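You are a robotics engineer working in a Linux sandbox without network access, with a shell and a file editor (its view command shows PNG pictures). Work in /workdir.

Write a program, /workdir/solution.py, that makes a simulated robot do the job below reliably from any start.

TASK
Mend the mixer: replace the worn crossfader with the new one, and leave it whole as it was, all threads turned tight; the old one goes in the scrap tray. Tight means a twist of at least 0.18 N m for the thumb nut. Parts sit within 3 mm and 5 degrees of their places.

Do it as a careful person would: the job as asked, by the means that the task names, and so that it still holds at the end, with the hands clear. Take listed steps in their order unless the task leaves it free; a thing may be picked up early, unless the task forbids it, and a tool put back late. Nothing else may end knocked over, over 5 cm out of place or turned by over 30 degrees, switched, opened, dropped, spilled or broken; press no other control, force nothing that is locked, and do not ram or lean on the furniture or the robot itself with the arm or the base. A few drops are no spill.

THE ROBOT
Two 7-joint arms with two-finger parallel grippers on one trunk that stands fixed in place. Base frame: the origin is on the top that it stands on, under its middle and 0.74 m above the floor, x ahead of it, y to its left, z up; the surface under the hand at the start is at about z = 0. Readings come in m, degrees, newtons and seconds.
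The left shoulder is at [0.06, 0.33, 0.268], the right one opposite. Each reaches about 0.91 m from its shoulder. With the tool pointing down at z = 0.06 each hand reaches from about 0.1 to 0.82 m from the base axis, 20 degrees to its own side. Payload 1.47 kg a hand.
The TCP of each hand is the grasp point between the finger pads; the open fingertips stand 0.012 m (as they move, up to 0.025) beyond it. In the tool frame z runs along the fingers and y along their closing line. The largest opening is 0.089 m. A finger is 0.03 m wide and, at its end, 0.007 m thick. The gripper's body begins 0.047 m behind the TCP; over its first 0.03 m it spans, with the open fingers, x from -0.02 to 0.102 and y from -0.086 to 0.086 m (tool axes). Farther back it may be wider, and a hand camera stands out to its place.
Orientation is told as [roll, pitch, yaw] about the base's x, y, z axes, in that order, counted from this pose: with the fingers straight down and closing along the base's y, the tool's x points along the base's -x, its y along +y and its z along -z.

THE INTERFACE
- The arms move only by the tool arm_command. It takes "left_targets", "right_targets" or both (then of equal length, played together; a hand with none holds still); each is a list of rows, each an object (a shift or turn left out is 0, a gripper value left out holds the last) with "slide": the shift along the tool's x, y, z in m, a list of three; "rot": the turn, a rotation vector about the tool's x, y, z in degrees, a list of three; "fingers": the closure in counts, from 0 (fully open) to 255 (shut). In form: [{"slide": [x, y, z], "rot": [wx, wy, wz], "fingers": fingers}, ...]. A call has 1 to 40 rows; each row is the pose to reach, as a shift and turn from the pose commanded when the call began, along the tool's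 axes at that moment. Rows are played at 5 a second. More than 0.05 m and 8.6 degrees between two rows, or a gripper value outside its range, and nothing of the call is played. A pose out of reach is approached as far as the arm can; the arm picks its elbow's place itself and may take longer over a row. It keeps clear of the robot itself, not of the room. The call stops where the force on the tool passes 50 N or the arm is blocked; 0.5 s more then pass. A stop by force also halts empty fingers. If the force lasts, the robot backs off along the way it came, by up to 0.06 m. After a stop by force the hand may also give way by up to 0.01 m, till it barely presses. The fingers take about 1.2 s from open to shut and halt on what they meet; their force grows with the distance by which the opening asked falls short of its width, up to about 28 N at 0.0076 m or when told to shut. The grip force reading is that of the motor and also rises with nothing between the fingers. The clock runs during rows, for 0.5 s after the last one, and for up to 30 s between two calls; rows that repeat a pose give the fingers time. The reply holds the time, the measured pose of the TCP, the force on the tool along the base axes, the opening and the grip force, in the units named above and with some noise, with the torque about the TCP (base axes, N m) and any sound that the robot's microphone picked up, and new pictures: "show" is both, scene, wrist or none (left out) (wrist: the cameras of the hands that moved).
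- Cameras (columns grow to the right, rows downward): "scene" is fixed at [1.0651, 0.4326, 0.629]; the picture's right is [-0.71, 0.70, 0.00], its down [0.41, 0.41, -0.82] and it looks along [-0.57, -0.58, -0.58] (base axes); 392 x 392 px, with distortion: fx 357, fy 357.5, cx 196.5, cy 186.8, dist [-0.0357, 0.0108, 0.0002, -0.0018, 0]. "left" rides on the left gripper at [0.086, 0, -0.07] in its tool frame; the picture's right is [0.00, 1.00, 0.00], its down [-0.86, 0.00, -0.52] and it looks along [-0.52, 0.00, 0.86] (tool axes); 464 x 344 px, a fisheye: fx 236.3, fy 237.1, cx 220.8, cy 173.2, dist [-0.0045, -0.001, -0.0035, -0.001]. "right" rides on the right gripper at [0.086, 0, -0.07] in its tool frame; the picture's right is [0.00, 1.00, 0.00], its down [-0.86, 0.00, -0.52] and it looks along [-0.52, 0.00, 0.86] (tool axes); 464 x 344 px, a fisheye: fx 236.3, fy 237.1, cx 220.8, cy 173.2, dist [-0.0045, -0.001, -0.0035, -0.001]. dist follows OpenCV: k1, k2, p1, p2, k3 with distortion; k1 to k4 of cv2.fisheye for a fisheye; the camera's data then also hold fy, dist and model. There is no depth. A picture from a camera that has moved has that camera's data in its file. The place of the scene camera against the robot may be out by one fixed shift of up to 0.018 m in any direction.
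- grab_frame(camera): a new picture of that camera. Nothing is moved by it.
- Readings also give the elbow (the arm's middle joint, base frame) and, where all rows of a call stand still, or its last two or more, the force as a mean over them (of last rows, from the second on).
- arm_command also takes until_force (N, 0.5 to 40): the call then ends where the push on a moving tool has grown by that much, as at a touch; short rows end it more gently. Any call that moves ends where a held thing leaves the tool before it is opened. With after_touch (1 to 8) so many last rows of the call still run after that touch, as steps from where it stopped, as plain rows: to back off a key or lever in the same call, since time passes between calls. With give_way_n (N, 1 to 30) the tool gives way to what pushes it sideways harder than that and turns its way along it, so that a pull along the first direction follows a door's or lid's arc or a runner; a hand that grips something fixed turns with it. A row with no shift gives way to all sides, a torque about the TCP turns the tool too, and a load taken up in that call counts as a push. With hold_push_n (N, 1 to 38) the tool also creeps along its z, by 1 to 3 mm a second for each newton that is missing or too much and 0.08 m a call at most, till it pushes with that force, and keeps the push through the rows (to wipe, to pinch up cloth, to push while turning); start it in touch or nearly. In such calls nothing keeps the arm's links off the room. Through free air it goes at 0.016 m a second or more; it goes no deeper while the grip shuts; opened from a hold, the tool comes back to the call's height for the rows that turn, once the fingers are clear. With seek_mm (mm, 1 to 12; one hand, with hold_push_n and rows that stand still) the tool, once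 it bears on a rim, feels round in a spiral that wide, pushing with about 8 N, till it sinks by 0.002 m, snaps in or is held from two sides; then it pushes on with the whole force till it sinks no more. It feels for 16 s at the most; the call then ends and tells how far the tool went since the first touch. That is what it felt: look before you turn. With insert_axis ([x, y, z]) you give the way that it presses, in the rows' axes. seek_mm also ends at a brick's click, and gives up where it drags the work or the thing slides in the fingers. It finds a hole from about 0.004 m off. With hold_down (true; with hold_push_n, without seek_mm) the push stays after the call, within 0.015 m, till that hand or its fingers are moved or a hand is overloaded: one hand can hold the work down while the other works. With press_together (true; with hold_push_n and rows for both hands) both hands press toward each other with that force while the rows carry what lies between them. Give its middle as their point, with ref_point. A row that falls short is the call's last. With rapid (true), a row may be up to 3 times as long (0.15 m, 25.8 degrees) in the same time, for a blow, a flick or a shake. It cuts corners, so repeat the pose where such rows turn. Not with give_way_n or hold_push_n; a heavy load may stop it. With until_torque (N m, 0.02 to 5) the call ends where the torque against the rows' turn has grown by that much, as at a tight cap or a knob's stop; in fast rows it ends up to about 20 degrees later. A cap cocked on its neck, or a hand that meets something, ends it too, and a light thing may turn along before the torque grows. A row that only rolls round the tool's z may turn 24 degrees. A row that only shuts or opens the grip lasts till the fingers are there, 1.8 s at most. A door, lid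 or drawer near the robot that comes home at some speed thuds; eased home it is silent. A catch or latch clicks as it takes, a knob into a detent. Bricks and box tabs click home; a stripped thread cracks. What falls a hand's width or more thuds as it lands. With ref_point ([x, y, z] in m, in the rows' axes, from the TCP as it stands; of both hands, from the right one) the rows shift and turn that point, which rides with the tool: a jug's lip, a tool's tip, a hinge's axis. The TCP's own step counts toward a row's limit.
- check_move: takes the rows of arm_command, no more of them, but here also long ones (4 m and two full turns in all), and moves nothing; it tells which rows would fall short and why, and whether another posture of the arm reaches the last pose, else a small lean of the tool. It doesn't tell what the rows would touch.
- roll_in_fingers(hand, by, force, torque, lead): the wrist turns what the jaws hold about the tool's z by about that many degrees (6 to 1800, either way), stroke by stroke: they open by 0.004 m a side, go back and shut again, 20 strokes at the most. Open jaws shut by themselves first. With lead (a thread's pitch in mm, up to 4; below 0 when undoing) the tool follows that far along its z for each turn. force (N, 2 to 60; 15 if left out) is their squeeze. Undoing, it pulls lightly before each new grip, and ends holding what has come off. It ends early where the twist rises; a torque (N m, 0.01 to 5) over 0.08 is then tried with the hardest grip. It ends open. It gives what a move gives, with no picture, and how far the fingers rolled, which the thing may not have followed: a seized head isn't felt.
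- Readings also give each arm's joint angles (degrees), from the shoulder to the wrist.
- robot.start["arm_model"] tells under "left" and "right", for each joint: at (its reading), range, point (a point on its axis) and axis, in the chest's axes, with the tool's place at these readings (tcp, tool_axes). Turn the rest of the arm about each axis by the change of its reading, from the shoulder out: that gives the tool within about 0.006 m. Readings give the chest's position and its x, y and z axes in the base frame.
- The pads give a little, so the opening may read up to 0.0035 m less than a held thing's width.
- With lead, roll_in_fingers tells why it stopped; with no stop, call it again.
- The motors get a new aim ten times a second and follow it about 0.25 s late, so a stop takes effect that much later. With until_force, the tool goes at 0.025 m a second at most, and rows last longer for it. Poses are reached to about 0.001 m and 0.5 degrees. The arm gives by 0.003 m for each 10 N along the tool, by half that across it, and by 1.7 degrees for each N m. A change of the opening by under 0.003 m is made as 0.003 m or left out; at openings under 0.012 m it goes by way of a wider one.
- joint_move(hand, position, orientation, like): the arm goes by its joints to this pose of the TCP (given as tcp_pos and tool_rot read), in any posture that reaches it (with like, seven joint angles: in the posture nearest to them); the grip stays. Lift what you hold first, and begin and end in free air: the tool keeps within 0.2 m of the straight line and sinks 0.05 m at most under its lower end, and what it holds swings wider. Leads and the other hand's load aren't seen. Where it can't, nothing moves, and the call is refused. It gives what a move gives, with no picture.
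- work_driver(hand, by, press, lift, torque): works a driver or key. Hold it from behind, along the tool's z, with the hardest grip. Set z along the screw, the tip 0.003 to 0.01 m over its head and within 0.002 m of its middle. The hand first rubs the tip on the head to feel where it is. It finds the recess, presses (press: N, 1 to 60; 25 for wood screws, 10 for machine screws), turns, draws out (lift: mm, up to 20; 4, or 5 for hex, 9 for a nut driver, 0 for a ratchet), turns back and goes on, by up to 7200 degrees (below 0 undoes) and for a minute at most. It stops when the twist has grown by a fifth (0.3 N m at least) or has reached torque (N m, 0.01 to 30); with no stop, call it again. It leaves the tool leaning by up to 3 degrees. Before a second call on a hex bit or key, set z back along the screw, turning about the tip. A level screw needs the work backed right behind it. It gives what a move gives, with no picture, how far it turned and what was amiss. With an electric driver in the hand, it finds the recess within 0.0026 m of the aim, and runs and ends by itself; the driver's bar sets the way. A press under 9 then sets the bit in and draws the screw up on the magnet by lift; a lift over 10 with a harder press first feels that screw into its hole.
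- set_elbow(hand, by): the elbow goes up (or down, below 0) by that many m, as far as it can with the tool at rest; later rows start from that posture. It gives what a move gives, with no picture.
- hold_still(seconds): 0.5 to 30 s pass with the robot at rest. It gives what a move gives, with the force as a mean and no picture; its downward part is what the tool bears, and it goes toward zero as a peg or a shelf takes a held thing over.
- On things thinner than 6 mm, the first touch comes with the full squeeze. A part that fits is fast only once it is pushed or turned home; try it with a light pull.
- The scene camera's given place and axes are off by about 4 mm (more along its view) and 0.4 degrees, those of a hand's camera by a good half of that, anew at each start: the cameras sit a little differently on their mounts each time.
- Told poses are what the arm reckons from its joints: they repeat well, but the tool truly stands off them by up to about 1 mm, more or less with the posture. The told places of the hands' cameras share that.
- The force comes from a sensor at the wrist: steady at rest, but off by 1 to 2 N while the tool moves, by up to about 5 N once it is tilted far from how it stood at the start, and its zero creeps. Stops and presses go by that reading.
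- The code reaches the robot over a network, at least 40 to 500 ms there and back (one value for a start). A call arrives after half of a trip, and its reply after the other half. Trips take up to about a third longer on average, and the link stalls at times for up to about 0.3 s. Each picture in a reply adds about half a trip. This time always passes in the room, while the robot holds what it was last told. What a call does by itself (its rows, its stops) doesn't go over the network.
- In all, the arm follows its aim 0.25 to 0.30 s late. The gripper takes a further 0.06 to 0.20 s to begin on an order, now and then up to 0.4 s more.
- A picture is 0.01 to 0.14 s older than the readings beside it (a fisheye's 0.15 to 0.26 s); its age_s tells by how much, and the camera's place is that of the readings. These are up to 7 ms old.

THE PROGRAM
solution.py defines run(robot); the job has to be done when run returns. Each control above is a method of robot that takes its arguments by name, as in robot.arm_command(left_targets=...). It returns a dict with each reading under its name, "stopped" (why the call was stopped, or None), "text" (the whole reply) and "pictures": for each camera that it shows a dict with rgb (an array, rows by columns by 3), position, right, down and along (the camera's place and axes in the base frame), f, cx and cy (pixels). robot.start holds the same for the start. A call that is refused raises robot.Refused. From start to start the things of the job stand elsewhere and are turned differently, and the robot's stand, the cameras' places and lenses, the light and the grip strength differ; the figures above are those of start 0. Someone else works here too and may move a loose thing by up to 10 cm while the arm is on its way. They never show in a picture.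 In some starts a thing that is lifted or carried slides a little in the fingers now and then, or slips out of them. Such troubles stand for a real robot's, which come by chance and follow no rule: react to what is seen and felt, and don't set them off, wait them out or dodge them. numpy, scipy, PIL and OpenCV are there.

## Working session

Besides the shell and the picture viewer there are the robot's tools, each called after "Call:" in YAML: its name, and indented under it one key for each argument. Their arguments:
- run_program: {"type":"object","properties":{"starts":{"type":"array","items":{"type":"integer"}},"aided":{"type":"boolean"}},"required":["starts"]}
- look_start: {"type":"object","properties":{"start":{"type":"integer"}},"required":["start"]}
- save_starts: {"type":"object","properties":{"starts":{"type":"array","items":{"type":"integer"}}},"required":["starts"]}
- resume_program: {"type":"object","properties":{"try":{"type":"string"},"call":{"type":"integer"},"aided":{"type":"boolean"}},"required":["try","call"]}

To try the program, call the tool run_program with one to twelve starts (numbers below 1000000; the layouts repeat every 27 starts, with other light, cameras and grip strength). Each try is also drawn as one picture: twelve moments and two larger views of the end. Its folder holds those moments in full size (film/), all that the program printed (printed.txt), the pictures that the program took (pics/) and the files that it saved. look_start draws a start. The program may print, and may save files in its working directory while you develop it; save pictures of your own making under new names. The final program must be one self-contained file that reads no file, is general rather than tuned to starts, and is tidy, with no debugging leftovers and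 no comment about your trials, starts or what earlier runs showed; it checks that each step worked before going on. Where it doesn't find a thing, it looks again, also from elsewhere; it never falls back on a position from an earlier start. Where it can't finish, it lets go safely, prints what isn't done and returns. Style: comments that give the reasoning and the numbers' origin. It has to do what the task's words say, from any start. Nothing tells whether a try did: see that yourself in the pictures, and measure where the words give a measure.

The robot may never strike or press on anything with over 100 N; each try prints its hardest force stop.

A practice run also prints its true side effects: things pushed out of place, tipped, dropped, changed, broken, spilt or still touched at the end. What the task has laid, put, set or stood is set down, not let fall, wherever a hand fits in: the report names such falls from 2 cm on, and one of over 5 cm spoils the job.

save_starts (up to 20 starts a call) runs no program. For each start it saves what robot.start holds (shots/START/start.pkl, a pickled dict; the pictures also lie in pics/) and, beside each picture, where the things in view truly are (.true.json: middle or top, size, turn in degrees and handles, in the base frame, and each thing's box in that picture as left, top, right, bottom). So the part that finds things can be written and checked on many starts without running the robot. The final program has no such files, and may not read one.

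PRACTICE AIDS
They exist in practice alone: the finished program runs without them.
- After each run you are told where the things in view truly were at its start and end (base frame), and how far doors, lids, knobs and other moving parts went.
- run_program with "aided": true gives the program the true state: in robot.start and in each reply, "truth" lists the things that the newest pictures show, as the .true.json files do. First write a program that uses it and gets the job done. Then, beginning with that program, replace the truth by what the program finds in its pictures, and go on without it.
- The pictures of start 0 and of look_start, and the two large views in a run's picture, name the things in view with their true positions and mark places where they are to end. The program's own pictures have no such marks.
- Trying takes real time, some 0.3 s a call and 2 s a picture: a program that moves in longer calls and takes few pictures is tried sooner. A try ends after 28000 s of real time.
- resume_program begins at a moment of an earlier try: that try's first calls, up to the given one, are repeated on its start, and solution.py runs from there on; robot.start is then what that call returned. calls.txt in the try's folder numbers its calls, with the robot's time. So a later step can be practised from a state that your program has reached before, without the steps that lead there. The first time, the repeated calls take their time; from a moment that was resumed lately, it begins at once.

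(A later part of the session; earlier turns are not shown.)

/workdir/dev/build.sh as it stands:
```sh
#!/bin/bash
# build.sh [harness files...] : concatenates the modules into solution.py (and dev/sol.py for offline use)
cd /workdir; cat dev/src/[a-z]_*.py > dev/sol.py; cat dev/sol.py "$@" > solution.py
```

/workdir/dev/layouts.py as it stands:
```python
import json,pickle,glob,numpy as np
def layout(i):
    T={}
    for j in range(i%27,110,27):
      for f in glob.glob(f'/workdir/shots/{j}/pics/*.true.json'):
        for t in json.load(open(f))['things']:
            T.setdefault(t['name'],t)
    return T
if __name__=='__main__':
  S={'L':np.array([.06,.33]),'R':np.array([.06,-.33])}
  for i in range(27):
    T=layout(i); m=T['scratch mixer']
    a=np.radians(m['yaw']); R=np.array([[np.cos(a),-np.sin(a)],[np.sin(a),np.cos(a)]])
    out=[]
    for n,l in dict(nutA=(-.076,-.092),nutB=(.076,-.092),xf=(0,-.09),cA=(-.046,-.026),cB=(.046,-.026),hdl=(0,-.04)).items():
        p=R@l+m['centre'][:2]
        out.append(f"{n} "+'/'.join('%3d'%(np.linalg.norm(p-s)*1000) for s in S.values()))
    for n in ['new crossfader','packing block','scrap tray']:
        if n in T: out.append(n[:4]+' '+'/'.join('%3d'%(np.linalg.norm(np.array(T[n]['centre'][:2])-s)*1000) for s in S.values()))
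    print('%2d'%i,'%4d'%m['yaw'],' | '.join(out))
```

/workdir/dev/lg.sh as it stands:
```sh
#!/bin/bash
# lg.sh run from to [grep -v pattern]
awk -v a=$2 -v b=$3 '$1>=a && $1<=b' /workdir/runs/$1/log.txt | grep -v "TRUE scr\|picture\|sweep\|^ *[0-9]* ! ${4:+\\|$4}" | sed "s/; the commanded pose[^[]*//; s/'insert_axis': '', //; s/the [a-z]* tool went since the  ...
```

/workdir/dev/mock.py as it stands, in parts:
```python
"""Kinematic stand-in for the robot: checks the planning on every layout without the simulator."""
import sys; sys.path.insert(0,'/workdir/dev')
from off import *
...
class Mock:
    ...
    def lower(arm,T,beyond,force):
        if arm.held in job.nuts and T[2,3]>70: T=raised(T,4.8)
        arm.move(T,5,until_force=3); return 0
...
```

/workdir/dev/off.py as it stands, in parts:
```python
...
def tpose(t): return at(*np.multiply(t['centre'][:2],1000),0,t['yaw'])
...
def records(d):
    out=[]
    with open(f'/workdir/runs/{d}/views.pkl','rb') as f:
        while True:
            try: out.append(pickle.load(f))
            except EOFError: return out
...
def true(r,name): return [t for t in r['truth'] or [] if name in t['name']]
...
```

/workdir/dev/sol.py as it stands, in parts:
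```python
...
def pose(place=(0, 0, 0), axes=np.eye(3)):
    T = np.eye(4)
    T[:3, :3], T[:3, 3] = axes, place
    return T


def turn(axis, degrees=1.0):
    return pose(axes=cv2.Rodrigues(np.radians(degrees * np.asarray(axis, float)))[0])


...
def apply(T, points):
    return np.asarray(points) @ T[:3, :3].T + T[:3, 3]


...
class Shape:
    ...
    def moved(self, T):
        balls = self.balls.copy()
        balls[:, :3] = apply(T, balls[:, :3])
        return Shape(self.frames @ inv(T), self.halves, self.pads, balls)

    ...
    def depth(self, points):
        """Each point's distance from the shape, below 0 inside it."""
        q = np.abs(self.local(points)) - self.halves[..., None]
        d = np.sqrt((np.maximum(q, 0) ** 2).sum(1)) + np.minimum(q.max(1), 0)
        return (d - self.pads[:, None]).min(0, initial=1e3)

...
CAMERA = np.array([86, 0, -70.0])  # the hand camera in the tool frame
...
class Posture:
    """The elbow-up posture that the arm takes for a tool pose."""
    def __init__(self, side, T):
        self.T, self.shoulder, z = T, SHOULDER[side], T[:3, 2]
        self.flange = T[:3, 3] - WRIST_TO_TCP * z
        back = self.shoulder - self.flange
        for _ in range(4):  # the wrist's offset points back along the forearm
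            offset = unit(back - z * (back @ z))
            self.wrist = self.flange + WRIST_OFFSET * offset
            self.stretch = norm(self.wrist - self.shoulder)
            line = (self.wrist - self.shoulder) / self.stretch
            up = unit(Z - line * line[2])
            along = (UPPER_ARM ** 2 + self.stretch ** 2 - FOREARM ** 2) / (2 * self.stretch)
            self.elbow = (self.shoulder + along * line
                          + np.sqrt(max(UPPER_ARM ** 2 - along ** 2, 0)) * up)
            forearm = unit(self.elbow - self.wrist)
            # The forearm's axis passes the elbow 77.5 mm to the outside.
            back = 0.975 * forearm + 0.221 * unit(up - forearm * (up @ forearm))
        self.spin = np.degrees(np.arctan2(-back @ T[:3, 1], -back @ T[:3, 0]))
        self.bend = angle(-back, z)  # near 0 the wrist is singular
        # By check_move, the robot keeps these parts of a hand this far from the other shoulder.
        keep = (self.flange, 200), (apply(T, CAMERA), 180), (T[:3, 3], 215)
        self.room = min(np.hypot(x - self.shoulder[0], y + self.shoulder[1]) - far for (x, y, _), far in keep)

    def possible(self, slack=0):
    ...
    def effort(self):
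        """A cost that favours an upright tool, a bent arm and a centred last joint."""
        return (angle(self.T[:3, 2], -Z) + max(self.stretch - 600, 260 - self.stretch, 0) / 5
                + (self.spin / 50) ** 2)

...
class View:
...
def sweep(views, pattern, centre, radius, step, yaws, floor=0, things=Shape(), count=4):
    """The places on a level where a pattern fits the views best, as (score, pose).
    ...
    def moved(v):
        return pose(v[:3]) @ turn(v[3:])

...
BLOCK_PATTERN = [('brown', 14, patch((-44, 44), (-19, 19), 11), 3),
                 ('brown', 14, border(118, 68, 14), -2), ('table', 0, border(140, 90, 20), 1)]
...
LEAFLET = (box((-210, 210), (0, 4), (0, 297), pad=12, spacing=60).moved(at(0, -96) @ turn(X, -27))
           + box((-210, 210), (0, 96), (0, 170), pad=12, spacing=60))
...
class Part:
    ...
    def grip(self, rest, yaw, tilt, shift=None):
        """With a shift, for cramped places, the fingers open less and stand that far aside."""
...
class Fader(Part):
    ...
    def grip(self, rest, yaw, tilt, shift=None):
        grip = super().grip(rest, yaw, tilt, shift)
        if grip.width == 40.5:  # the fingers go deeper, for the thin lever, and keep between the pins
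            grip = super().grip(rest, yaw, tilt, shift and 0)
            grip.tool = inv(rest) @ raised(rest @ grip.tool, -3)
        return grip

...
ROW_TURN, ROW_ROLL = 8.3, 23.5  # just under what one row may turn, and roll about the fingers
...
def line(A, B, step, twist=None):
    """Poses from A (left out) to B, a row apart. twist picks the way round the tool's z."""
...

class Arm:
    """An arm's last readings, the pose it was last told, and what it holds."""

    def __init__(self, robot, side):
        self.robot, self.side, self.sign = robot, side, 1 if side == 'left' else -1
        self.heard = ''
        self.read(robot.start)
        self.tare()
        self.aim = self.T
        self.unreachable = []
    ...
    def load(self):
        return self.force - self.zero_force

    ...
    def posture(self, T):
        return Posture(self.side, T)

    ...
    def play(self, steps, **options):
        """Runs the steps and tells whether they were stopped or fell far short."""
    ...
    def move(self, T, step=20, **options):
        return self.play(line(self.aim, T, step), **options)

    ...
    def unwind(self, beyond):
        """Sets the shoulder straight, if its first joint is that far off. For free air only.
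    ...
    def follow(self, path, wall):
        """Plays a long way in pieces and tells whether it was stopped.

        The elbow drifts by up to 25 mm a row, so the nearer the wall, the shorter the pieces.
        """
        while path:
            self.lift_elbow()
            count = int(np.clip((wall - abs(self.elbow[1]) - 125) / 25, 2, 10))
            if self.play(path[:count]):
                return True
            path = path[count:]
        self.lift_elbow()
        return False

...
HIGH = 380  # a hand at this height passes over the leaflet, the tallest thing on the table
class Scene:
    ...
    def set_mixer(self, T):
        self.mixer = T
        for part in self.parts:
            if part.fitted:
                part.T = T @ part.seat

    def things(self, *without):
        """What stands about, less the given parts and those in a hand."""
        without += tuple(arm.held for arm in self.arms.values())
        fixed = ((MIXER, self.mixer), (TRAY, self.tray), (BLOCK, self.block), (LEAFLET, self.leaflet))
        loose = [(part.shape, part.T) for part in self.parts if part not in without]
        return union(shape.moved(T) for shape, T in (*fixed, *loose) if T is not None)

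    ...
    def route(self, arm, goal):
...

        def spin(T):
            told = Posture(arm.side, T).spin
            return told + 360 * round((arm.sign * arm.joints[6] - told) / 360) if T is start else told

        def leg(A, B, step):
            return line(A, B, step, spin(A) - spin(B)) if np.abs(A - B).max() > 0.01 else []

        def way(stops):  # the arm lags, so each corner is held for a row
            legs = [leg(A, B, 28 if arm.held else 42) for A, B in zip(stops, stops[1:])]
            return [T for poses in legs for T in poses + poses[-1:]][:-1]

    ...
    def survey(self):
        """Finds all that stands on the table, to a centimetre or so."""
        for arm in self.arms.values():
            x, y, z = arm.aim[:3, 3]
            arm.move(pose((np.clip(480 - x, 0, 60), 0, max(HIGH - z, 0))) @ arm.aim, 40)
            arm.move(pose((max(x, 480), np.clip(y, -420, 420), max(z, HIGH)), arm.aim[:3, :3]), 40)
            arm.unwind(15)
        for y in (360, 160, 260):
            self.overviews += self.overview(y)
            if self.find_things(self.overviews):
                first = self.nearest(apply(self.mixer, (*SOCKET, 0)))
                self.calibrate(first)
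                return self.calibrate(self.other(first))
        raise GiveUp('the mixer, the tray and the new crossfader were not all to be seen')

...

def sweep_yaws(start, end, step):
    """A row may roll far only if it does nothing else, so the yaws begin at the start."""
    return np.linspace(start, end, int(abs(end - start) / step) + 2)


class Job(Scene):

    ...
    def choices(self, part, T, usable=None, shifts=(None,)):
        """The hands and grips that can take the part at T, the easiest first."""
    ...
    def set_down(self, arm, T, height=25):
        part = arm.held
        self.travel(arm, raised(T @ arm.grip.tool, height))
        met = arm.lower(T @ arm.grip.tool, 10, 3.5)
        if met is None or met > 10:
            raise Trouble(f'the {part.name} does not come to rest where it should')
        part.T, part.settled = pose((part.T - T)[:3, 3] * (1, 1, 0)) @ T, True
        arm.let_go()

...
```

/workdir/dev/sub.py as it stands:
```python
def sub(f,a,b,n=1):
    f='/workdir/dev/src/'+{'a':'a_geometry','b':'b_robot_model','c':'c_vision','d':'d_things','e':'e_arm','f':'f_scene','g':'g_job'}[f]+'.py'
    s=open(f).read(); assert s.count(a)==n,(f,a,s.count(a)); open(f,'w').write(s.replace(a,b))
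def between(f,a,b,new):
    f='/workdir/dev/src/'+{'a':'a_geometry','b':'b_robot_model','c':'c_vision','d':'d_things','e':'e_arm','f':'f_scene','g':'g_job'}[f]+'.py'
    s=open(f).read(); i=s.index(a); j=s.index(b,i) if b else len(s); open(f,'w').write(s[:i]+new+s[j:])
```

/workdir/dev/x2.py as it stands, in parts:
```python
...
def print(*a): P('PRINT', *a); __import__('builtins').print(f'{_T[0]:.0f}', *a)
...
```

```bash
cd /workdir; cp -r dev/src dev/bak/src029; cat dev/sub.py; cat > /tmp/e1.py <<'EOF'
import sys; sys.path.insert(0,'/workdir/dev')
from sub import *
sub('b', """        self.room = min(np.hypot(x - self.shoulder[0], y + self.shoulder[1]) - far for (x, y, _), far in keep)
""", """        rooms = [np.hypot(x - self.shoulder[0], y + self.shoulder[1]) - far for (x, y, _), far in keep]
        # A wrist that gets over or behind its own shoulder winds the first joint up to its stop.
        x, y, _ = self.wrist - self.shoulder
        self.room = min(*rooms, x + abs(y) / 2 - 70)
""")
between('f', "        def spin(T):", "        def way(stops):", """        def leg(A, B, step):
            twist = arm.posture(A).spin - arm.posture(B).spin
            return line(A, B, step, twist) if np.abs(A - B).max() > 0.01 else []

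""")
sub('f', """            arm.move(pose((max(x, 480), np.clip(y, -420, 420), max(z, HIGH)), arm.aim[:3, :3]), 40)
            arm.unwind(15)
""", """            arm.move(pose((max(x, 480), np.clip(y, -420, 420), max(z, HIGH)), arm.aim[:3, :3]), 40)
            # The last joint starts near its stop; from its middle every way round is open.
            arm.play([arm.aim @ turn(Z, by) for by in sweep_yaws(0, arm.sign * arm.joints[6], ROW_ROLL)])
            arm.unwind(15)
""")
s = '''def sweep_yaws(start, end, step):
    """A row may roll far only if it does nothing else, so the yaws begin at the start."""
    return np.linspace(start, end, int(abs(end - start) / step) + 2)


'''
sub('g', s, '')
sub('e', "class Arm:\n", s + "class Arm:\n")
sub('e', """            if self.play(path[:count]):
""", """            if self.play(line(self.aim, path[0], 45) + path[1:count]):
""")
sub('g', """        met = arm.lower(T @ arm.grip.tool, 10, 3.5)
        if met is None""", """        met = arm.lower(T @ arm.grip.tool, 10, 3.5)
        if part is self.plate and met is not None and met > 4:  # it hangs askew; a push sets it level
            met = arm.lower(T @ arm.grip.tool, 10, 10)
        if met is None""")
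EOF
python3 /tmp/e1.py; dev/build.sh dev/harness.py dev/x2.py; cat dev/x2.py; OMP_NUM_THREADS=1 timeout 570 python3 dev/mock.py 25 2 24 7 15 9 2>&1 | cut -c1-330
```

```text
def sub(f,a,b,n=1):
    f='/workdir/dev/src/'+{'a':'a_geometry','b':'b_robot_model','c':'c_vision','d':'d_things','e':'e_arm','f':'f_scene','g':'g_job'}[f]+'.py'
    s=open(f).read(); assert s.count(a)==n,(f,a,s.count(a)); open(f,'w').write(s.replace(a,b))
def between(f,a,b,new):
    f='/workdir/dev/src/'+{'a':'a_geometry','b':'b_robot_model','c':'c_vision','d':'d_things','e':'e_arm','f':'f_scene','g':'g_job'}[f]+'.py'
    s=open(f).read(); i=s.index(a); j=s.index(b,i) if b else len(s); open(f,'w').write(s[:i]+new+s[j:])
for _n in ('put_aside','scrap','push_on','screw_on','pull_off','unscrew','hold_down','fetch','park','hand_over','offer','start_nut','grasp_nut','recover','find','locate_tray','set_down','finish'): _trace(Job, _n)
_trace(Job, 'grasp', lambda s, a, r: P('      grasped', _show(r)))
_trace(Job, 'recognise', lambda s, a, r: (P('      recognise', a[0].name, len(a[2]), 'starts', f'{r[0]:.2f}', _p(r[1])), _truth([a[0].name])), enter=False)
_trace(Job, 'check_hold', lambda s, a, r: P('      hold', _show(a[0].grip)))
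_run = run
def print(*a): P('PRINT', *a); __import__('builtins').print(f'{_T[0]:.0f}', *a)
def run(robot):
    t0 = _time.time()
    try: _run(_Proxy(robot))
    except Exception: P(_tb.format_exc()); print(_tb.format_exc()[-300:])
    P('END real', _time.time() - t0, 'cpu', _time.process_time())
25 FAIL Trouble no hand can get at the new crossfader 611s cpu 29 | h20(85,25) L|h50(-40,-120) R|h65(85,25) L|<270> L|<150> R-8|L|h20(28,25) R |
2 ok 806s cpu 31 | h65(-40,-120) L|h35(-28,55) L|L|<270> L|<270> L|L|h20(-85,25) L|Re L @459,-209,90|L|<270> L|<270> L|L|L|L
24 ok 975s cpu 26 | h65(-40,-120) L|L|L|<270> L|<130> L24|L|h35(-85,25) L|Rx R8e L @459,279,90|L|<270> L|<130> L24|L|L|L
7 ok 1128s cpu 31 | h20(0,25) L|h35(-85,55) L|h35(0,55) L|<110> L24|<270> L|L|h20(0,25) L Re @459,-210,89|R8e L @459,-280,90|L|<110> L24|<270> L|L|L|L
15 ok 870s cpu 32 | h20(-28,25) L|h35(-28,55) L|L|<270> R|<270> L|L|h20(-28,25) L|R16x Re L @389,-280,90|L|<270> R|<270> L|L|L|L
9 ok 1033s cpu 31 | h20(-28,25) L8|h35(-85,55) L|h20(0,55) L|<120> L16|<270> L|L|h20(-28,25) L8|R8e L8 @530,279,90|L|<120> L16|<270> L|L|L|L8
```

```bash
cd /workdir; cat > /tmp/t.py <<'EOF'
import sys; sys.path.insert(0,'/workdir/dev')
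from mock import *
import sol
P0=sol.Posture.__init__
def P1(self,side,T):
    P0(self,side,T)
    keep = (self.flange, 200), (apply(T, CAMERA), 180), (T[:3, 3], 215)
    self.room = min(np.hypot(x - self.shoulder[0], y + self.shoulder[1]) - far for (x, y, _), far in keep)
sol.Posture.__init__=P1
n=25
L=layout(n); rob=Mock(n); job=Job(rob)
job.leaflet=tpose(L['leaflet']); job.set_mixer(tpose(L['scratch mixer'])); job.tray=tpose(L['scrap tray'])
job.block=sweep(rob.views,BLOCK_PATTERN,(500,0),600,6,np.arange(0,180,10),things=job.things())[0][1]
t=L['new crossfader']; job.new.T=pose(np.multiply(t['centre'],1000)*(1,1,0)+Z*9)@turn(Z,t['yaw'])@turn(X,90)@pose(Z*-6)
for sh in ([None],[0],[-10,10]):
  for arm,g in job.choices(job.new,job.new.T,shifts=sh):
    p=arm.posture(job.new.T@g.tool); w=p.wrist-p.shoulder
    print(sh,arm.side,g.width,g.tilt,w.round(),round(w[0]+abs(w[1])/2),round(p.stretch),round(p.effort()))
EOF
python3 /tmp/t.py; ls runs | grep -E "start(25|52|79|106)$"; for r in $(ls runs | grep -E "start(25|52|79)$"); do echo $r; tail -1 runs/$r/printed.txt | cut -c1-100; grep -c J1= runs/$r/log.txt; done
```

```text
[None] left 40.5 -32 [ -17. -141.    9.] 53 142 56
[0] left 40.5 -32 [ -17. -141.    9.] 53 142 56
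[-10, 10] left 40.5 -32 [ -17. -141.    9.] 53 142 56
011_start25
016_start52
017_start52
018_start52
019_start52
020_start52
029_start106
011_start25

0
016_start52
512 The right hand is not clear: the thumb nut does not come to rest where it should
0
017_start52
Stopped: the left hand did not get where it was sent. Not done: take off a thumb nut; take off the p
0
018_start52
14 {'stopped': None, 'text': 'every row is in reach', 'every row is in reach': ''} 0.127076387405395
0
019_start52
60     -1 left hand would fall short: row 10, 11, 12, 13, 14, 15 (row 10: the arm would meet the oth
0
020_start52
1286 The crossfader is replaced.
0
```

```bash
cd /workdir; cat > /tmp/e1.py <<'EOF'
import sys; sys.path.insert(0,'/workdir/dev')
from sub import *
sub('b', """        x, y, _ = self.wrist - self.shoulder
        self.room = min(*rooms, x + abs(y) / 2 - 70)
""", """        x, y, z = self.wrist - self.shoulder
        self.room = min(*rooms, x + abs(y) / 2 - max(z, 0) / 5 - 20)
""")
EOF
python3 /tmp/e1.py; dev/build.sh dev/harness.py dev/x2.py; OMP_NUM_THREADS=1 timeout 575 python3 dev/mock.py 2>&1 | cut -c1-230
```

```text
1 ok 814s cpu 28 | h20(0,25) L|h35(0,55) L|L|<270> L|<270> L|L|h20(0,25) L|Re L @389,-279,90|L|<270> L|<270> L|L|L|L
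0 ok 884s cpu 37 | h20(0,25) L|h35(0,55) L|h35(0,55) L|<270> L|<270> L|L|h20(0,25) L Re @459,-210,90|Re L @459,-210,90|L|<270> L|<270> L|L|L|L
3 ok 903s cpu 32 | h20(-28,25) L|h35(-28,55) R|h35(85,55) L|<270> R|<270> L|L|h20(-28,25) L|R32x R8e L @530,279,89|L|<270> R|<270> L|L|R|L
2 ok 806s cpu 30 | h65(-40,-120) L|h35(-28,55) L|L|<270> L|<270> L|L|h20(-85,25) L|Re L @459,-209,90|L|<270> L|<270> L|L|L|L
5 ok 845s cpu 33 | h20(28,25) L|h35(28,25) L|h35(85,55) L|<270> L|<270> L|L|h20(28,25) L|R8x R8e L @669,-70,90|L|<270> L|<270> L|L|L|L
4 ok 1104s cpu 30 | h20(-28,25) L8|h35(0,55) L8|L|<80> L24|<270> L|L|h20(-28,25) L8 Re @460,-279,90|Re L8 @460,-279,89|L|<80> L24|<270> L|L|L-8|L8
7 ok 1128s cpu 33 | h20(0,25) L|h35(-85,55) L|h35(0,55) L|<110> L24|<270> L|L|h20(0,25) L Re @459,-210,89|R8e L @459,-280,90|L|<110> L24|<270> L|L|L|L
6 ok 836s cpu 29 | h20(-28,25) L|h35(-28,55) L|L|<270> R|<270> L|L|h20(-28,25) L|R16e L @460,280,90|L|<270> R|<270> L|L|L|L
8 ok 791s cpu 28 | h20(-28,25) L|h35(0,55) L|L|<270> L|<270> L|L|h20(-28,25) L|R16e L @460,-279,90|L|<270> L|<270> L|L|L|L
9 ok 1033s cpu 29 | h20(-28,25) L8|h35(-85,55) L|h20(0,55) L|<120> L16|<270> L|L|h20(-28,25) L8|R8e L8 @530,279,90|L|<120> L16|<270> L|L|L|L8
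11 ok 841s cpu 32 | h20(-85,25) L|h35(-85,55) L|h35(0,55) L|<270> L|<270> L|L|h20(-85,25) L|R8e L @460,-280,90|L|<270> L|<270> L|L|L|L
10 ok 1053s cpu 39 | h20(28,25) R|R|h35(28,55) R|<270> R|<120> R24|R|h20(28,25) R|R8e Le R @529,279,239|R|<270> R|<120> R24|R|R|R
13 ok 841s cpu 31 | h35(-28,25) L|h65(-85,-55) L|h35(0,55) L|<270> L|<270> L|L|h20(-85,25) L|R8e L @669,-139,90|L|<270> L|<270> L|L|L|L
12 ok 864s cpu 29 | h20(-28,25) L|h35(-28,55) L|L|<270> R|<270> L|L|h20(-28,25) L|R16x R8e L @529,280,89|L|<270> R|<270> L|L|L|L
15 ok 870s cpu 32 | h20(-28,25) L|h35(-28,55) L|L|<270> R|<270> L|L|h20(-28,25) L|R16x Re L @389,-280,90|L|<270> R|<270> L|L|L|L
14 ok 795s cpu 30 | h20(-28,25) L|h35(0,55) L|L|<270> L|<270> L|L|h20(28,25) L|R8e L @669,0,90|L|<270> L|<270> L|L|L|L
16 ok 799s cpu 29 | h65(-40,-120) L|L|L|<270> L|<270> L|L|h50(28,25) L|Re L @459,-210,90|L|<270> L|<270> L|L|R|L
18 ok 813s cpu 34 | h20(-28,25) L|h35(-28,55) L|L|<270> L|<270> L|L|h20(-28,25) L|Le R24 @460,279,239|L|<270> L|<270> L|L|L|L
19 ok 1135s cpu 33 | h20(0,25) L|h50(-28,25) R|h35(0,55) L|<120> R24|<270> L|R|h20(0,25) L Re @390,-279,90|Re L @390,-280,90|R|<120> R24|<270> L|L|R|L
20 ok 948s cpu 32 | h65(-40,-120) L|L|L|<270> L|<140> L16|L|h50(0,25) L|Le R16 @250,69,319|L|<270> L|<140> L16|L|L|L
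21 ok 892s cpu 32 | h20(-28,25) L|h50(-28,25) L|L|<270> R|<270> L|L|h20(-85,25) L|R8x Re L @390,-280,90|L|<270> R|<270> L|L|L|L
22 ok 851s cpu 48 | h20(-28,25) L|h35(-28,55) L|L|<270> R|<270> L|L|h20(-28,25) L|R16x Re L @460,-209,90|L|<270> R|<270> L|L|L|L
23 ok 814s cpu 26 | h20(28,25) L|h35(0,55) L|L|<270> L|<270> L|L|h20(28,25) L|R16e L @460,-280,89|L|<270> L|<270> L|L|L|L
24 ok 975s cpu 25 | h65(-40,-120) L|L|L|<270> L|<130> L24|L|h35(-85,25) L|Rx R8e L @459,279,90|L|<270> L|<130> L24|L|L|L
25 ok 1147s cpu 40 | h20(85,25) L|h50(-40,-120) R|h65(85,25) L|<270> L|<150> R-8|L|h20(28,25) R|L-32x L8e R @320,140,129|L|<270> L|<150> R-8|L|R|L
26 ok 789s cpu 32 | h65(-40,-120) L|L|L|<270> L|<270> L|L|h50(28,25) L|R16e L @459,-279,90|L|<270> L|<270> L|L|L|L
```

```bash
cd /workdir; cat runs/029_start44/printed.txt | cut -c1-200 | head -20; W=170 dev/lg.sh 029_start44 0 30 | grep -v "#"; grep "sweep" runs/029_start44/log.txt | head -6
```

```text
634 Trying again: the hands cannot meet with the worn crossfader
700 Trying again: the hands cannot meet with the worn crossfader
790 Trying again: the hands cannot meet with the worn crossfader
831 Trying again: the hands cannot meet with the worn crossfader
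931 Trying again: the hands cannot meet with the worn crossfader
1007 Trying again: the hands cannot meet with the worn crossfader
1068 Stopped: the hands cannot meet with the worn crossfader. Not done: put the worn crossfader in the tray; fit the new crossfader; put the plate back; tighten a thumb nut; tighten a thumb nut; put a
 0 view 0 scene
 0 view 1 right
 0 view 2 left
 0 > survey
 7 > overview 360
 14 view 3 left
 21 view 4 right
 21 view 5 scene
 21 > find_things [view0, view1, view2, view3, view4]
 21 TRUE leaflet (630 -144 115) -59.0 93
 21 > calibrate left
  21       sweep table 1.98 (580 -160 0) -52;
  21       sweep plain 2.23 (618 192 0) 135;
  21       sweep red 0.83 (462 -72 0) 126;
  21       sweep brown 1.29 (414 -72 0) 130;
  21       sweep blue 1.36 (396 -66 0) 120;
  46       sweep plain 1.63 (614 196 0) 133; 0.34 (622 84 0) 95;
```

View /workdir/runs/029_start44/film.png

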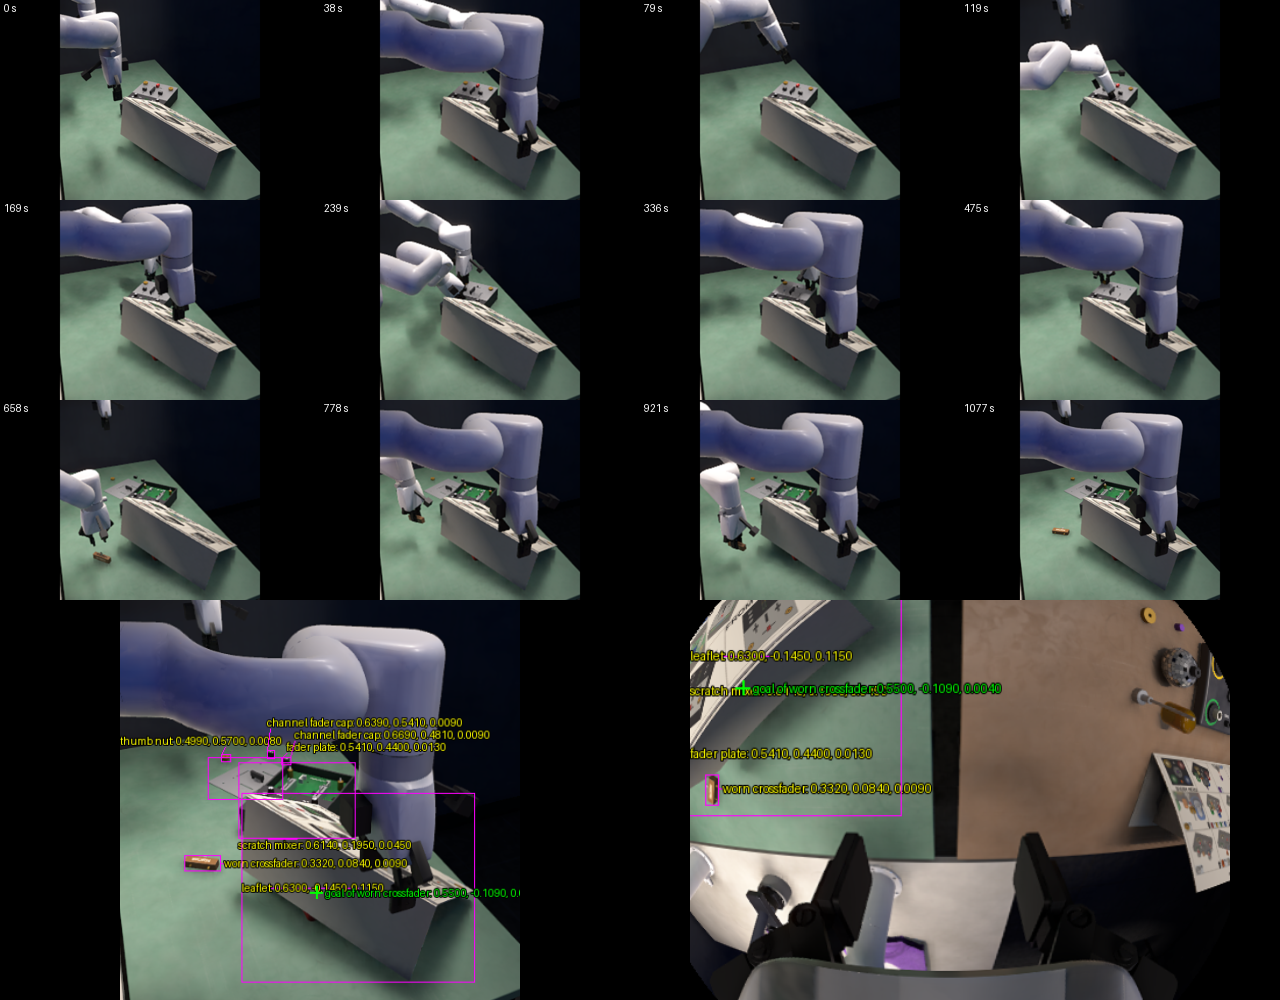

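```bash
cd /workdir; cat dev/off.py | head -60; for n in 17 44 71 98; do python3 - <<EOF
import json,glob
seen={}
for f in glob.glob('shots/$n/**/*.true.json',recursive=True):
    for t in json.load(open(f)) if isinstance(json.load(open(f)),list) else json.load(open(f)).get('things',[]):
        seen[t['name']]={k:v for k,v in t.items() if k not in('box','name')}
print($n); [print('  ',k,v) for k,v in seen.items() if 'cap' not in k and 'nut' not in k and 'plate' not in k]
EOF
done
python3 - <<'EOF'
import sys; sys.path.insert(0,'/workdir/dev')
from off import *
import cv2
R=records('029_start44')
ims=[cv2.resize(R[i]['rgb'],(620,460)) for i in (1,2,3,4,0,8)]
cv2.imwrite('v/a.png',np.vstack([np.hstack(ims[:3]),np.hstack(ims[3:])])[...,::-1])
EOF
```

```text
import sys,pickle,glob,json,time; sys.path.insert(0,'/workdir/dev')
from sol import *
from layouts import layout
def save(ims,out='/workdir/v/a.png',cols=2):
    h=max(i.shape[0] for i in ims); w=max(i.shape[1] for i in ims)
    W=np.zeros((h*((len(ims)+cols-1)//cols),w*cols,3),np.uint8)
    for k,i in enumerate(ims):
        if i.ndim==2: i=np.dstack([np.uint8(255*np.clip(i,0,1))]*3)
        W[(k//cols)*h:(k//cols)*h+i.shape[0],(k%cols)*w:(k%cols)*w+i.shape[1]]=i
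    cv2.imwrite(out,W[...,::-1])
def logs(run): return {e['tag']:e for e in pickle.load(open(f'/workdir/runs/{run}_start0/log.pkl','rb'))}
def tool(r,h): return pose(np.multiply(r[h+'_tcp_pos'],1000),Rotation.from_euler('xyz',r[h+'_tool_rot'],degrees=True).as_matrix())@DOWN
def screen(r): return union(Posture(h,tool(r,h)).shape(r[h+"_gripper_width"]*1000,np.multiply(r[h+"_elbow"],1000)) for h in SHOULDER)
def start_views(s):
    st=pickle.load(open(f'/workdir/shots/{s}/start.pkl','rb'))
    return st,[View(p,np.eye(4),table_tint(p['rgb']),screen(st)) for p in st['pictures'].values()]
def tpose(t): return at(*np.multiply(t['centre'][:2],1000),0,t['yaw'])
def big(v,sc=2,g=.7): return cv2.resize((255*(v.rgb/255.)**g).astype(np.uint8),None,fx=sc,fy=sc,interpolation=cv2.INTER_CUBIC)
def dots(im,v,P,sc=2,col=(255,0,255),r=18):
    for u,w in v.project(np.array(P)):
        if abs(u)<2000 and abs(w)<2000: cv2.circle(im,(int((u+.5)*sc*16-8),int((w+.5)*sc*16-8)),r,col,-1,cv2.LINE_AA,4)
    return im
STARTS=sorted(int(d.split('/')[-1]) for d in glob.glob('/workdir/shots/*'))
def wrap(a,m=360): return (a+m/2)%m-m/2
def records(d):
    out=[]
    with open(f'/workdir/runs/{d}/views.pkl','rb') as f:
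        while True:
            try: out.append(pickle.load(f))
            except EOFError: return out
def view_of(r,mount=None):
    v=View.__new__(View); v.T=r['T'].copy() if mount is None else r['T']@inv(r['mount'])@mount
    for k in ('rgb','tint','focal','centre','dist','fisheye'): setattr(v,k,r[k])
    v.screen=Shape(*r['screen']); v.glaring=(v.rgb[...,1]>245).mean()>0.3; v.rec=r; return v
class FakeRobot:
    class Refused(Exception): pass
    def __init__(s): s.start=pickle.load(open('/workdir/shots/0/start.pkl','rb'))
def job_of(r):
    j=Job(FakeRobot()); j.mixer=r['mixer']
    for p,(T,f) in zip(j.parts,r['parts']): p.T,p.fitted=T,f
    for k in ('tray','block','leaflet'): setattr(j,k,r.get(k))
    for s,(T,w,h,g) in r['tools'].items():
        a=j.arms[s]; a.T=a.aim=T; a.width=w
        if g is not None and h is not None: a.held=j.parts[h]; a.grip=Grip(g,w,0,w+14)
    return j
def true(r,name): return [t for t in r['truth'] or [] if name in t['name']]
def crop(v,P,half=50,sc=3,ch=None,pts=None):
    u=v.project(np.array([P]))[0]; M=np.float32([[sc,0,sc*(half-u[0])],[0,sc,sc*(half-u[1])]])
    src=(255*(v.rgb/255.)**.7).astype(np.uint8) if ch is None else np.dstack([np.uint8(255*np.clip(v.channels[ch],0,1))]*3)
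    im=cv2.warpAffine(src,M,(2*half*sc,)*2,flags=cv2.INTER_CUBIC)
    if pts is not None:
        for a,b in v.project(pts)@M[:,:2].T+M[:,2]: cv2.circle(im,(int(a*16),int(b*16)),16,(255,0,255),-1,cv2.LINE_AA,4)
    return im
17
   scratch mixer {'centre': [0.616, 0.195, 0.045], 'size': [0.2, 0.27, 0.09], 'yaw': 133.0, 'tilt': 0, 'foot_top_z': [0.0, 0.09]}
   worn crossfader {'centre': [0.682, 0.255, 0.063], 'size': [0.076, 0.018, 0.047], 'yaw': 133.0, 'tilt': 0, 'foot_top_z': [0.039, 0.087]}
   scrap {'top': [0.55, -0.11, 0.004], 'size': [0.144, 0.104], 'yaw': 90.0}
   leaflet {'centre': [0.63, -0.144, 0.115], 'size': [0.42, 0.193, 0.265], 'yaw': -59.0, 'tilt': 93, 'foot_top_z': [-0.016, 0.245]}
   scrap tray {'centre': [0.55, -0.11, 0.015], 'size': [0.15, 0.11, 0.03], 'yaw': 90.0, 'tilt': 0, 'foot_top_z': [0.0, 0.03]}
44
   scratch mixer {'centre': [0.616, 0.195, 0.045], 'size': [0.2, 0.27, 0.09], 'yaw': 133.0, 'tilt': 0, 'foot_top_z': [0.0, 0.09]}
   scrap {'top': [0.55, -0.11, 0.004], 'size': [0.144, 0.104], 'yaw': 90.0}
   leaflet {'centre': [0.63, -0.144, 0.115], 'size': [0.42, 0.193, 0.265], 'yaw': -59.0, 'tilt': 93, 'foot_top_z': [-0.016, 0.245]}
   scrap tray {'centre': [0.55, -0.11, 0.015], 'size': [0.15, 0.11, 0.03], 'yaw': 90.0, 'tilt': 0, 'foot_top_z': [0.0, 0.03]}
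71
   scratch mixer {'centre': [0.616, 0.195, 0.045], 'size': [0.2, 0.27, 0.09], 'yaw': 133.0, 'tilt': 0, 'foot_top_z': [0.0, 0.09]}
   worn crossfader {'centre': [0.682, 0.256, 0.063], 'size': [0.076, 0.018, 0.047], 'yaw': 133.0, 'tilt': 0, 'foot_top_z': [0.039, 0.087]}
   scrap {'top': [0.55, -0.11, 0.004], 'size': [0.144, 0.104], 'yaw': 90.0}
   leaflet {'centre': [0.63, -0.144, 0.115], 'size': [0.42, 0.193, 0.265], 'yaw': -59.0, 'tilt': 93, 'foot_top_z': [-0.016, 0.245]}
   scrap tray {'centre': [0.55, -0.11, 0.015], 'size': [0.15, 0.11, 0.03], 'yaw': 90.0, 'tilt': 0, 'foot_top_z': [0.0, 0.03]}
98
   scratch mixer {'centre': [0.616, 0.195, 0.045], 'size': [0.2, 0.27, 0.09], 'yaw': 133.0, 'tilt': 0, 'foot_top_z': [0.0, 0.09]}
   worn crossfader {'centre': [0.682, 0.256, 0.063], 'size': [0.076, 0.018, 0.047], 'yaw': 133.0, 'tilt': 0, 'foot_top_z': [0.039, 0.087]}
   scrap {'top': [0.55, -0.11, 0.004], 'size': [0.144, 0.104], 'yaw': 90.0}
   leaflet {'centre': [0.63, -0.144, 0.115], 'size': [0.42, 0.193, 0.265], 'yaw': -59.0, 'tilt': 93, 'foot_top_z': [-0.016, 0.245]}
   scrap tray {'centre': [0.55, -0.11, 0.015], 'size': [0.15, 0.11, 0.03], 'yaw': 90.0, 'tilt': 0, 'foot_top_z': [0.0, 0.03]}
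   packing block {'centre': [0.7, -0.09, 0.007], 'size': [0.1, 0.05, 0.014], 'yaw': 90.0, 'tilt': 0, 'foot_top_z': [0.0, 0.014]}
```

View /workdir/v/a.png

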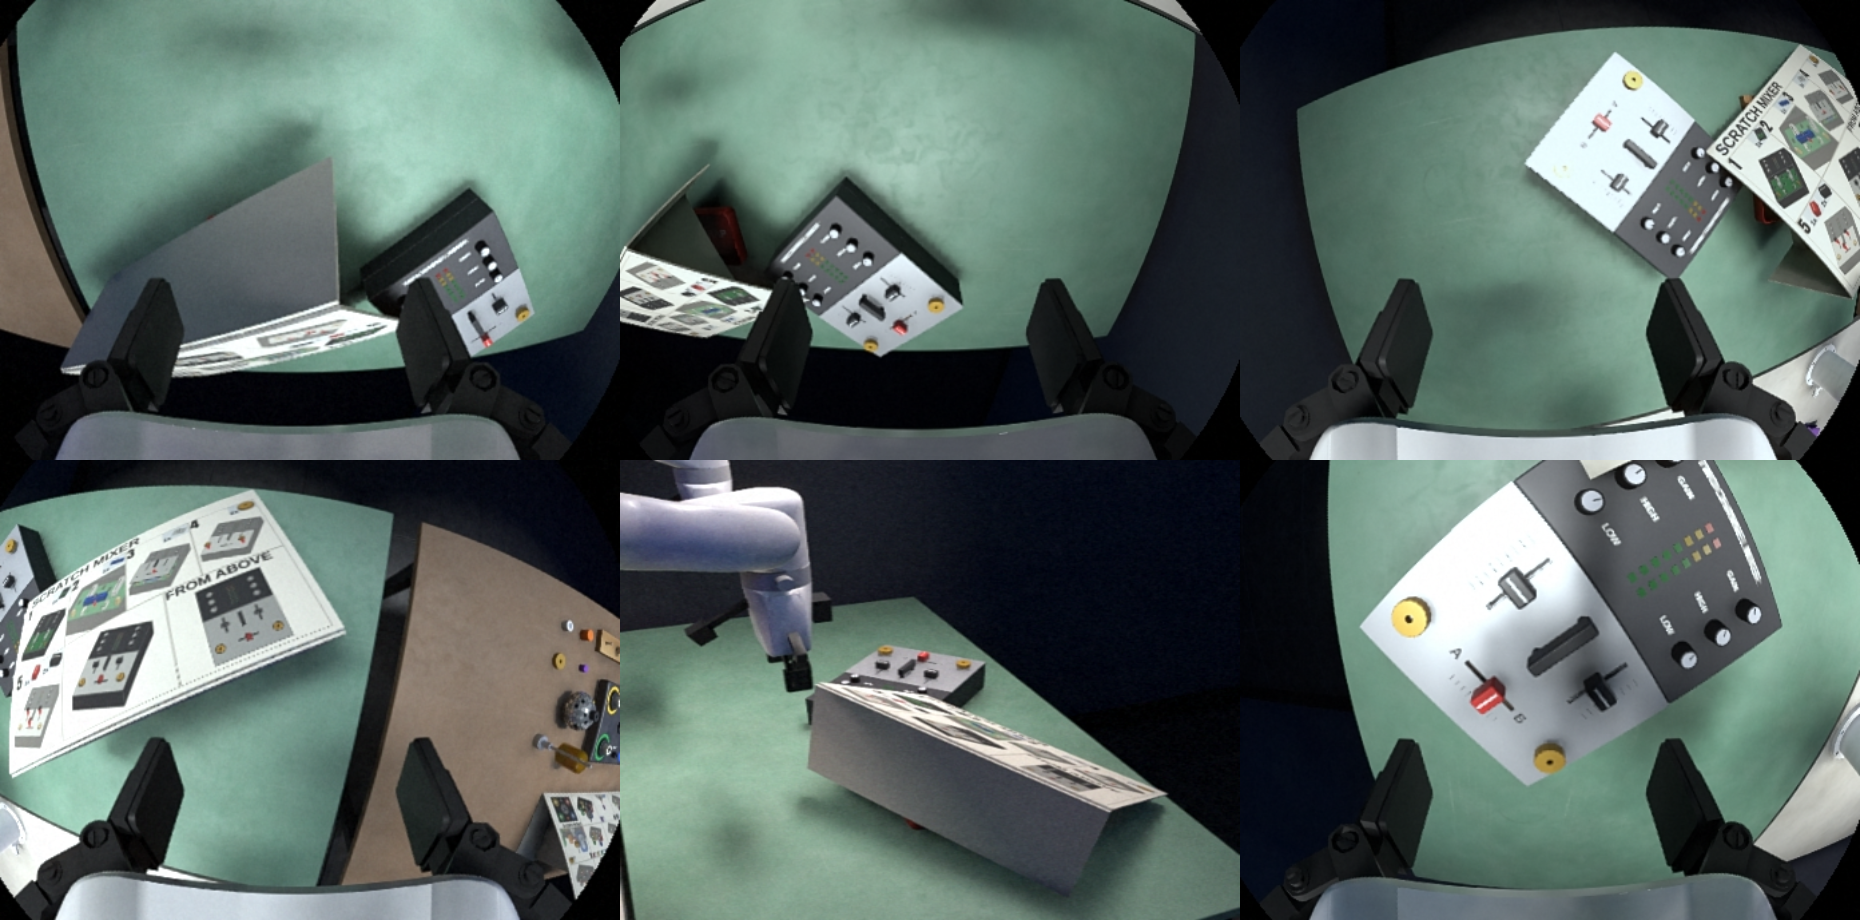

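```bash
cd /workdir; cat > /tmp/t.py <<'EOF'
import sys; sys.path.insert(0,'/workdir/dev')
from off import *
for n in range(27):
    if n==17: continue
    L=layout(n); S=LEAFLET.moved(tpose(L['leaflet']))
    print(n,S.depth(np.array([np.multiply(L[k]['centre'],1000) for k in ('scrap tray','new crossfader')])).round(),end='; ')
import os
print()
for d in sorted(os.listdir('runs')):
    if d[:3] in ('020','021','022','025','029') and os.path.exists(f'runs/{d}/views.pkl'):
        R=records(d)
        r=next((r for r in R if r.get('tray') is not None and r['parts'][-1][0] is not None and r.get('leaflet') is not None),None)
        if r: print(d,LEAFLET.moved(r['leaflet']).depth(np.array([r['tray'][:3,3],r['parts'][-1][0][:3,3]])).round(),end='; ')
EOF
python3 /tmp/t.py
```

```text
0 [179. 192.]; 1 [193. 286.]; 2 [177. 379.]; 3 [194. 430.]; 4 [192. 174.]; 5 [169. 338.]; 6 [180. 377.]; 7 [225. 242.]; 8 [152. 406.]; 9 [206. 331.]; 10 [153. 373.]; 11 [160. 326.]; 12 [142. 370.]; 13 [179. 388.]; 14 [175. 238.]; 15 [180. 382.]; 16 [194. 348.]; 18 [194. 139.]; 19 [188. 376.]; 20 [164. 200.]; 21 [127. 377.]; 22 [162. 389.]; 23 [228. 453.]; 24 [145. 291.]; 25 [174. 332.]; 26 [124. 382.]; 
020_start30 [193. 438.]; 020_start37 [158. 384.]; 020_start39 [137. 356.]; 020_start45 [191. 148.]; 020_start47 [165. 202.]; 020_start51 [149. 290.]; 020_start52 [179. 342.]; 020_start60 [186. 375.]; 020_start61 [226. 235.]; 020_start62 [147. 401.]; 020_start63 [197. 327.]; 020_start67 [179. 392.]; 021_start39 [137. 356.]; 021_start61 [222. 249.]; 021_start62 [153. 401.]; 021_start68 [177. 238.]; 021_start69 [177. 389.]; 021_start70 [189. 356.]; 021_start72 [205. 151.]; 021_start73 [183. 376.]; 021_start74 [165. 202.]; 021_start75 [130. 380.]; 021_start76 [157. 381.]; 021_start80 [127. 390.]; 022_start61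 [222. 249.]; 022_start62 [161. 414.]; 022_start69 [177. 389.]; 022_start70 [189. 356.]; 022_start72 [205. 151.]; 022_start73 [183. 376.]; 022_start74 [165. 202.]; 022_start75 [121. 372.]; 022_start76 [157. 381.]; 022_start80 [126. 389.]; 025_start61 [219. 240.]; 025_start62 [153. 401.]; 025_start69 [175. 382.]; 025_start72 [205. 151.]; 025_start74 [165. 202.]; 025_start80 [127. 390.]; 029_start100 [173. 372.]; 029_start101 [153. 197.]; 029_start103 [176. 402.]; 029_start106 [ 29. 374.]; 029_start44 [ 27. -12.]; 029_start85 [187. 171.]; 029_start88 [233. 246.]; 029_start91 [155. 382.]; 029_start96 [178. 385.]; 029_start97 [191. 351.]; 
```

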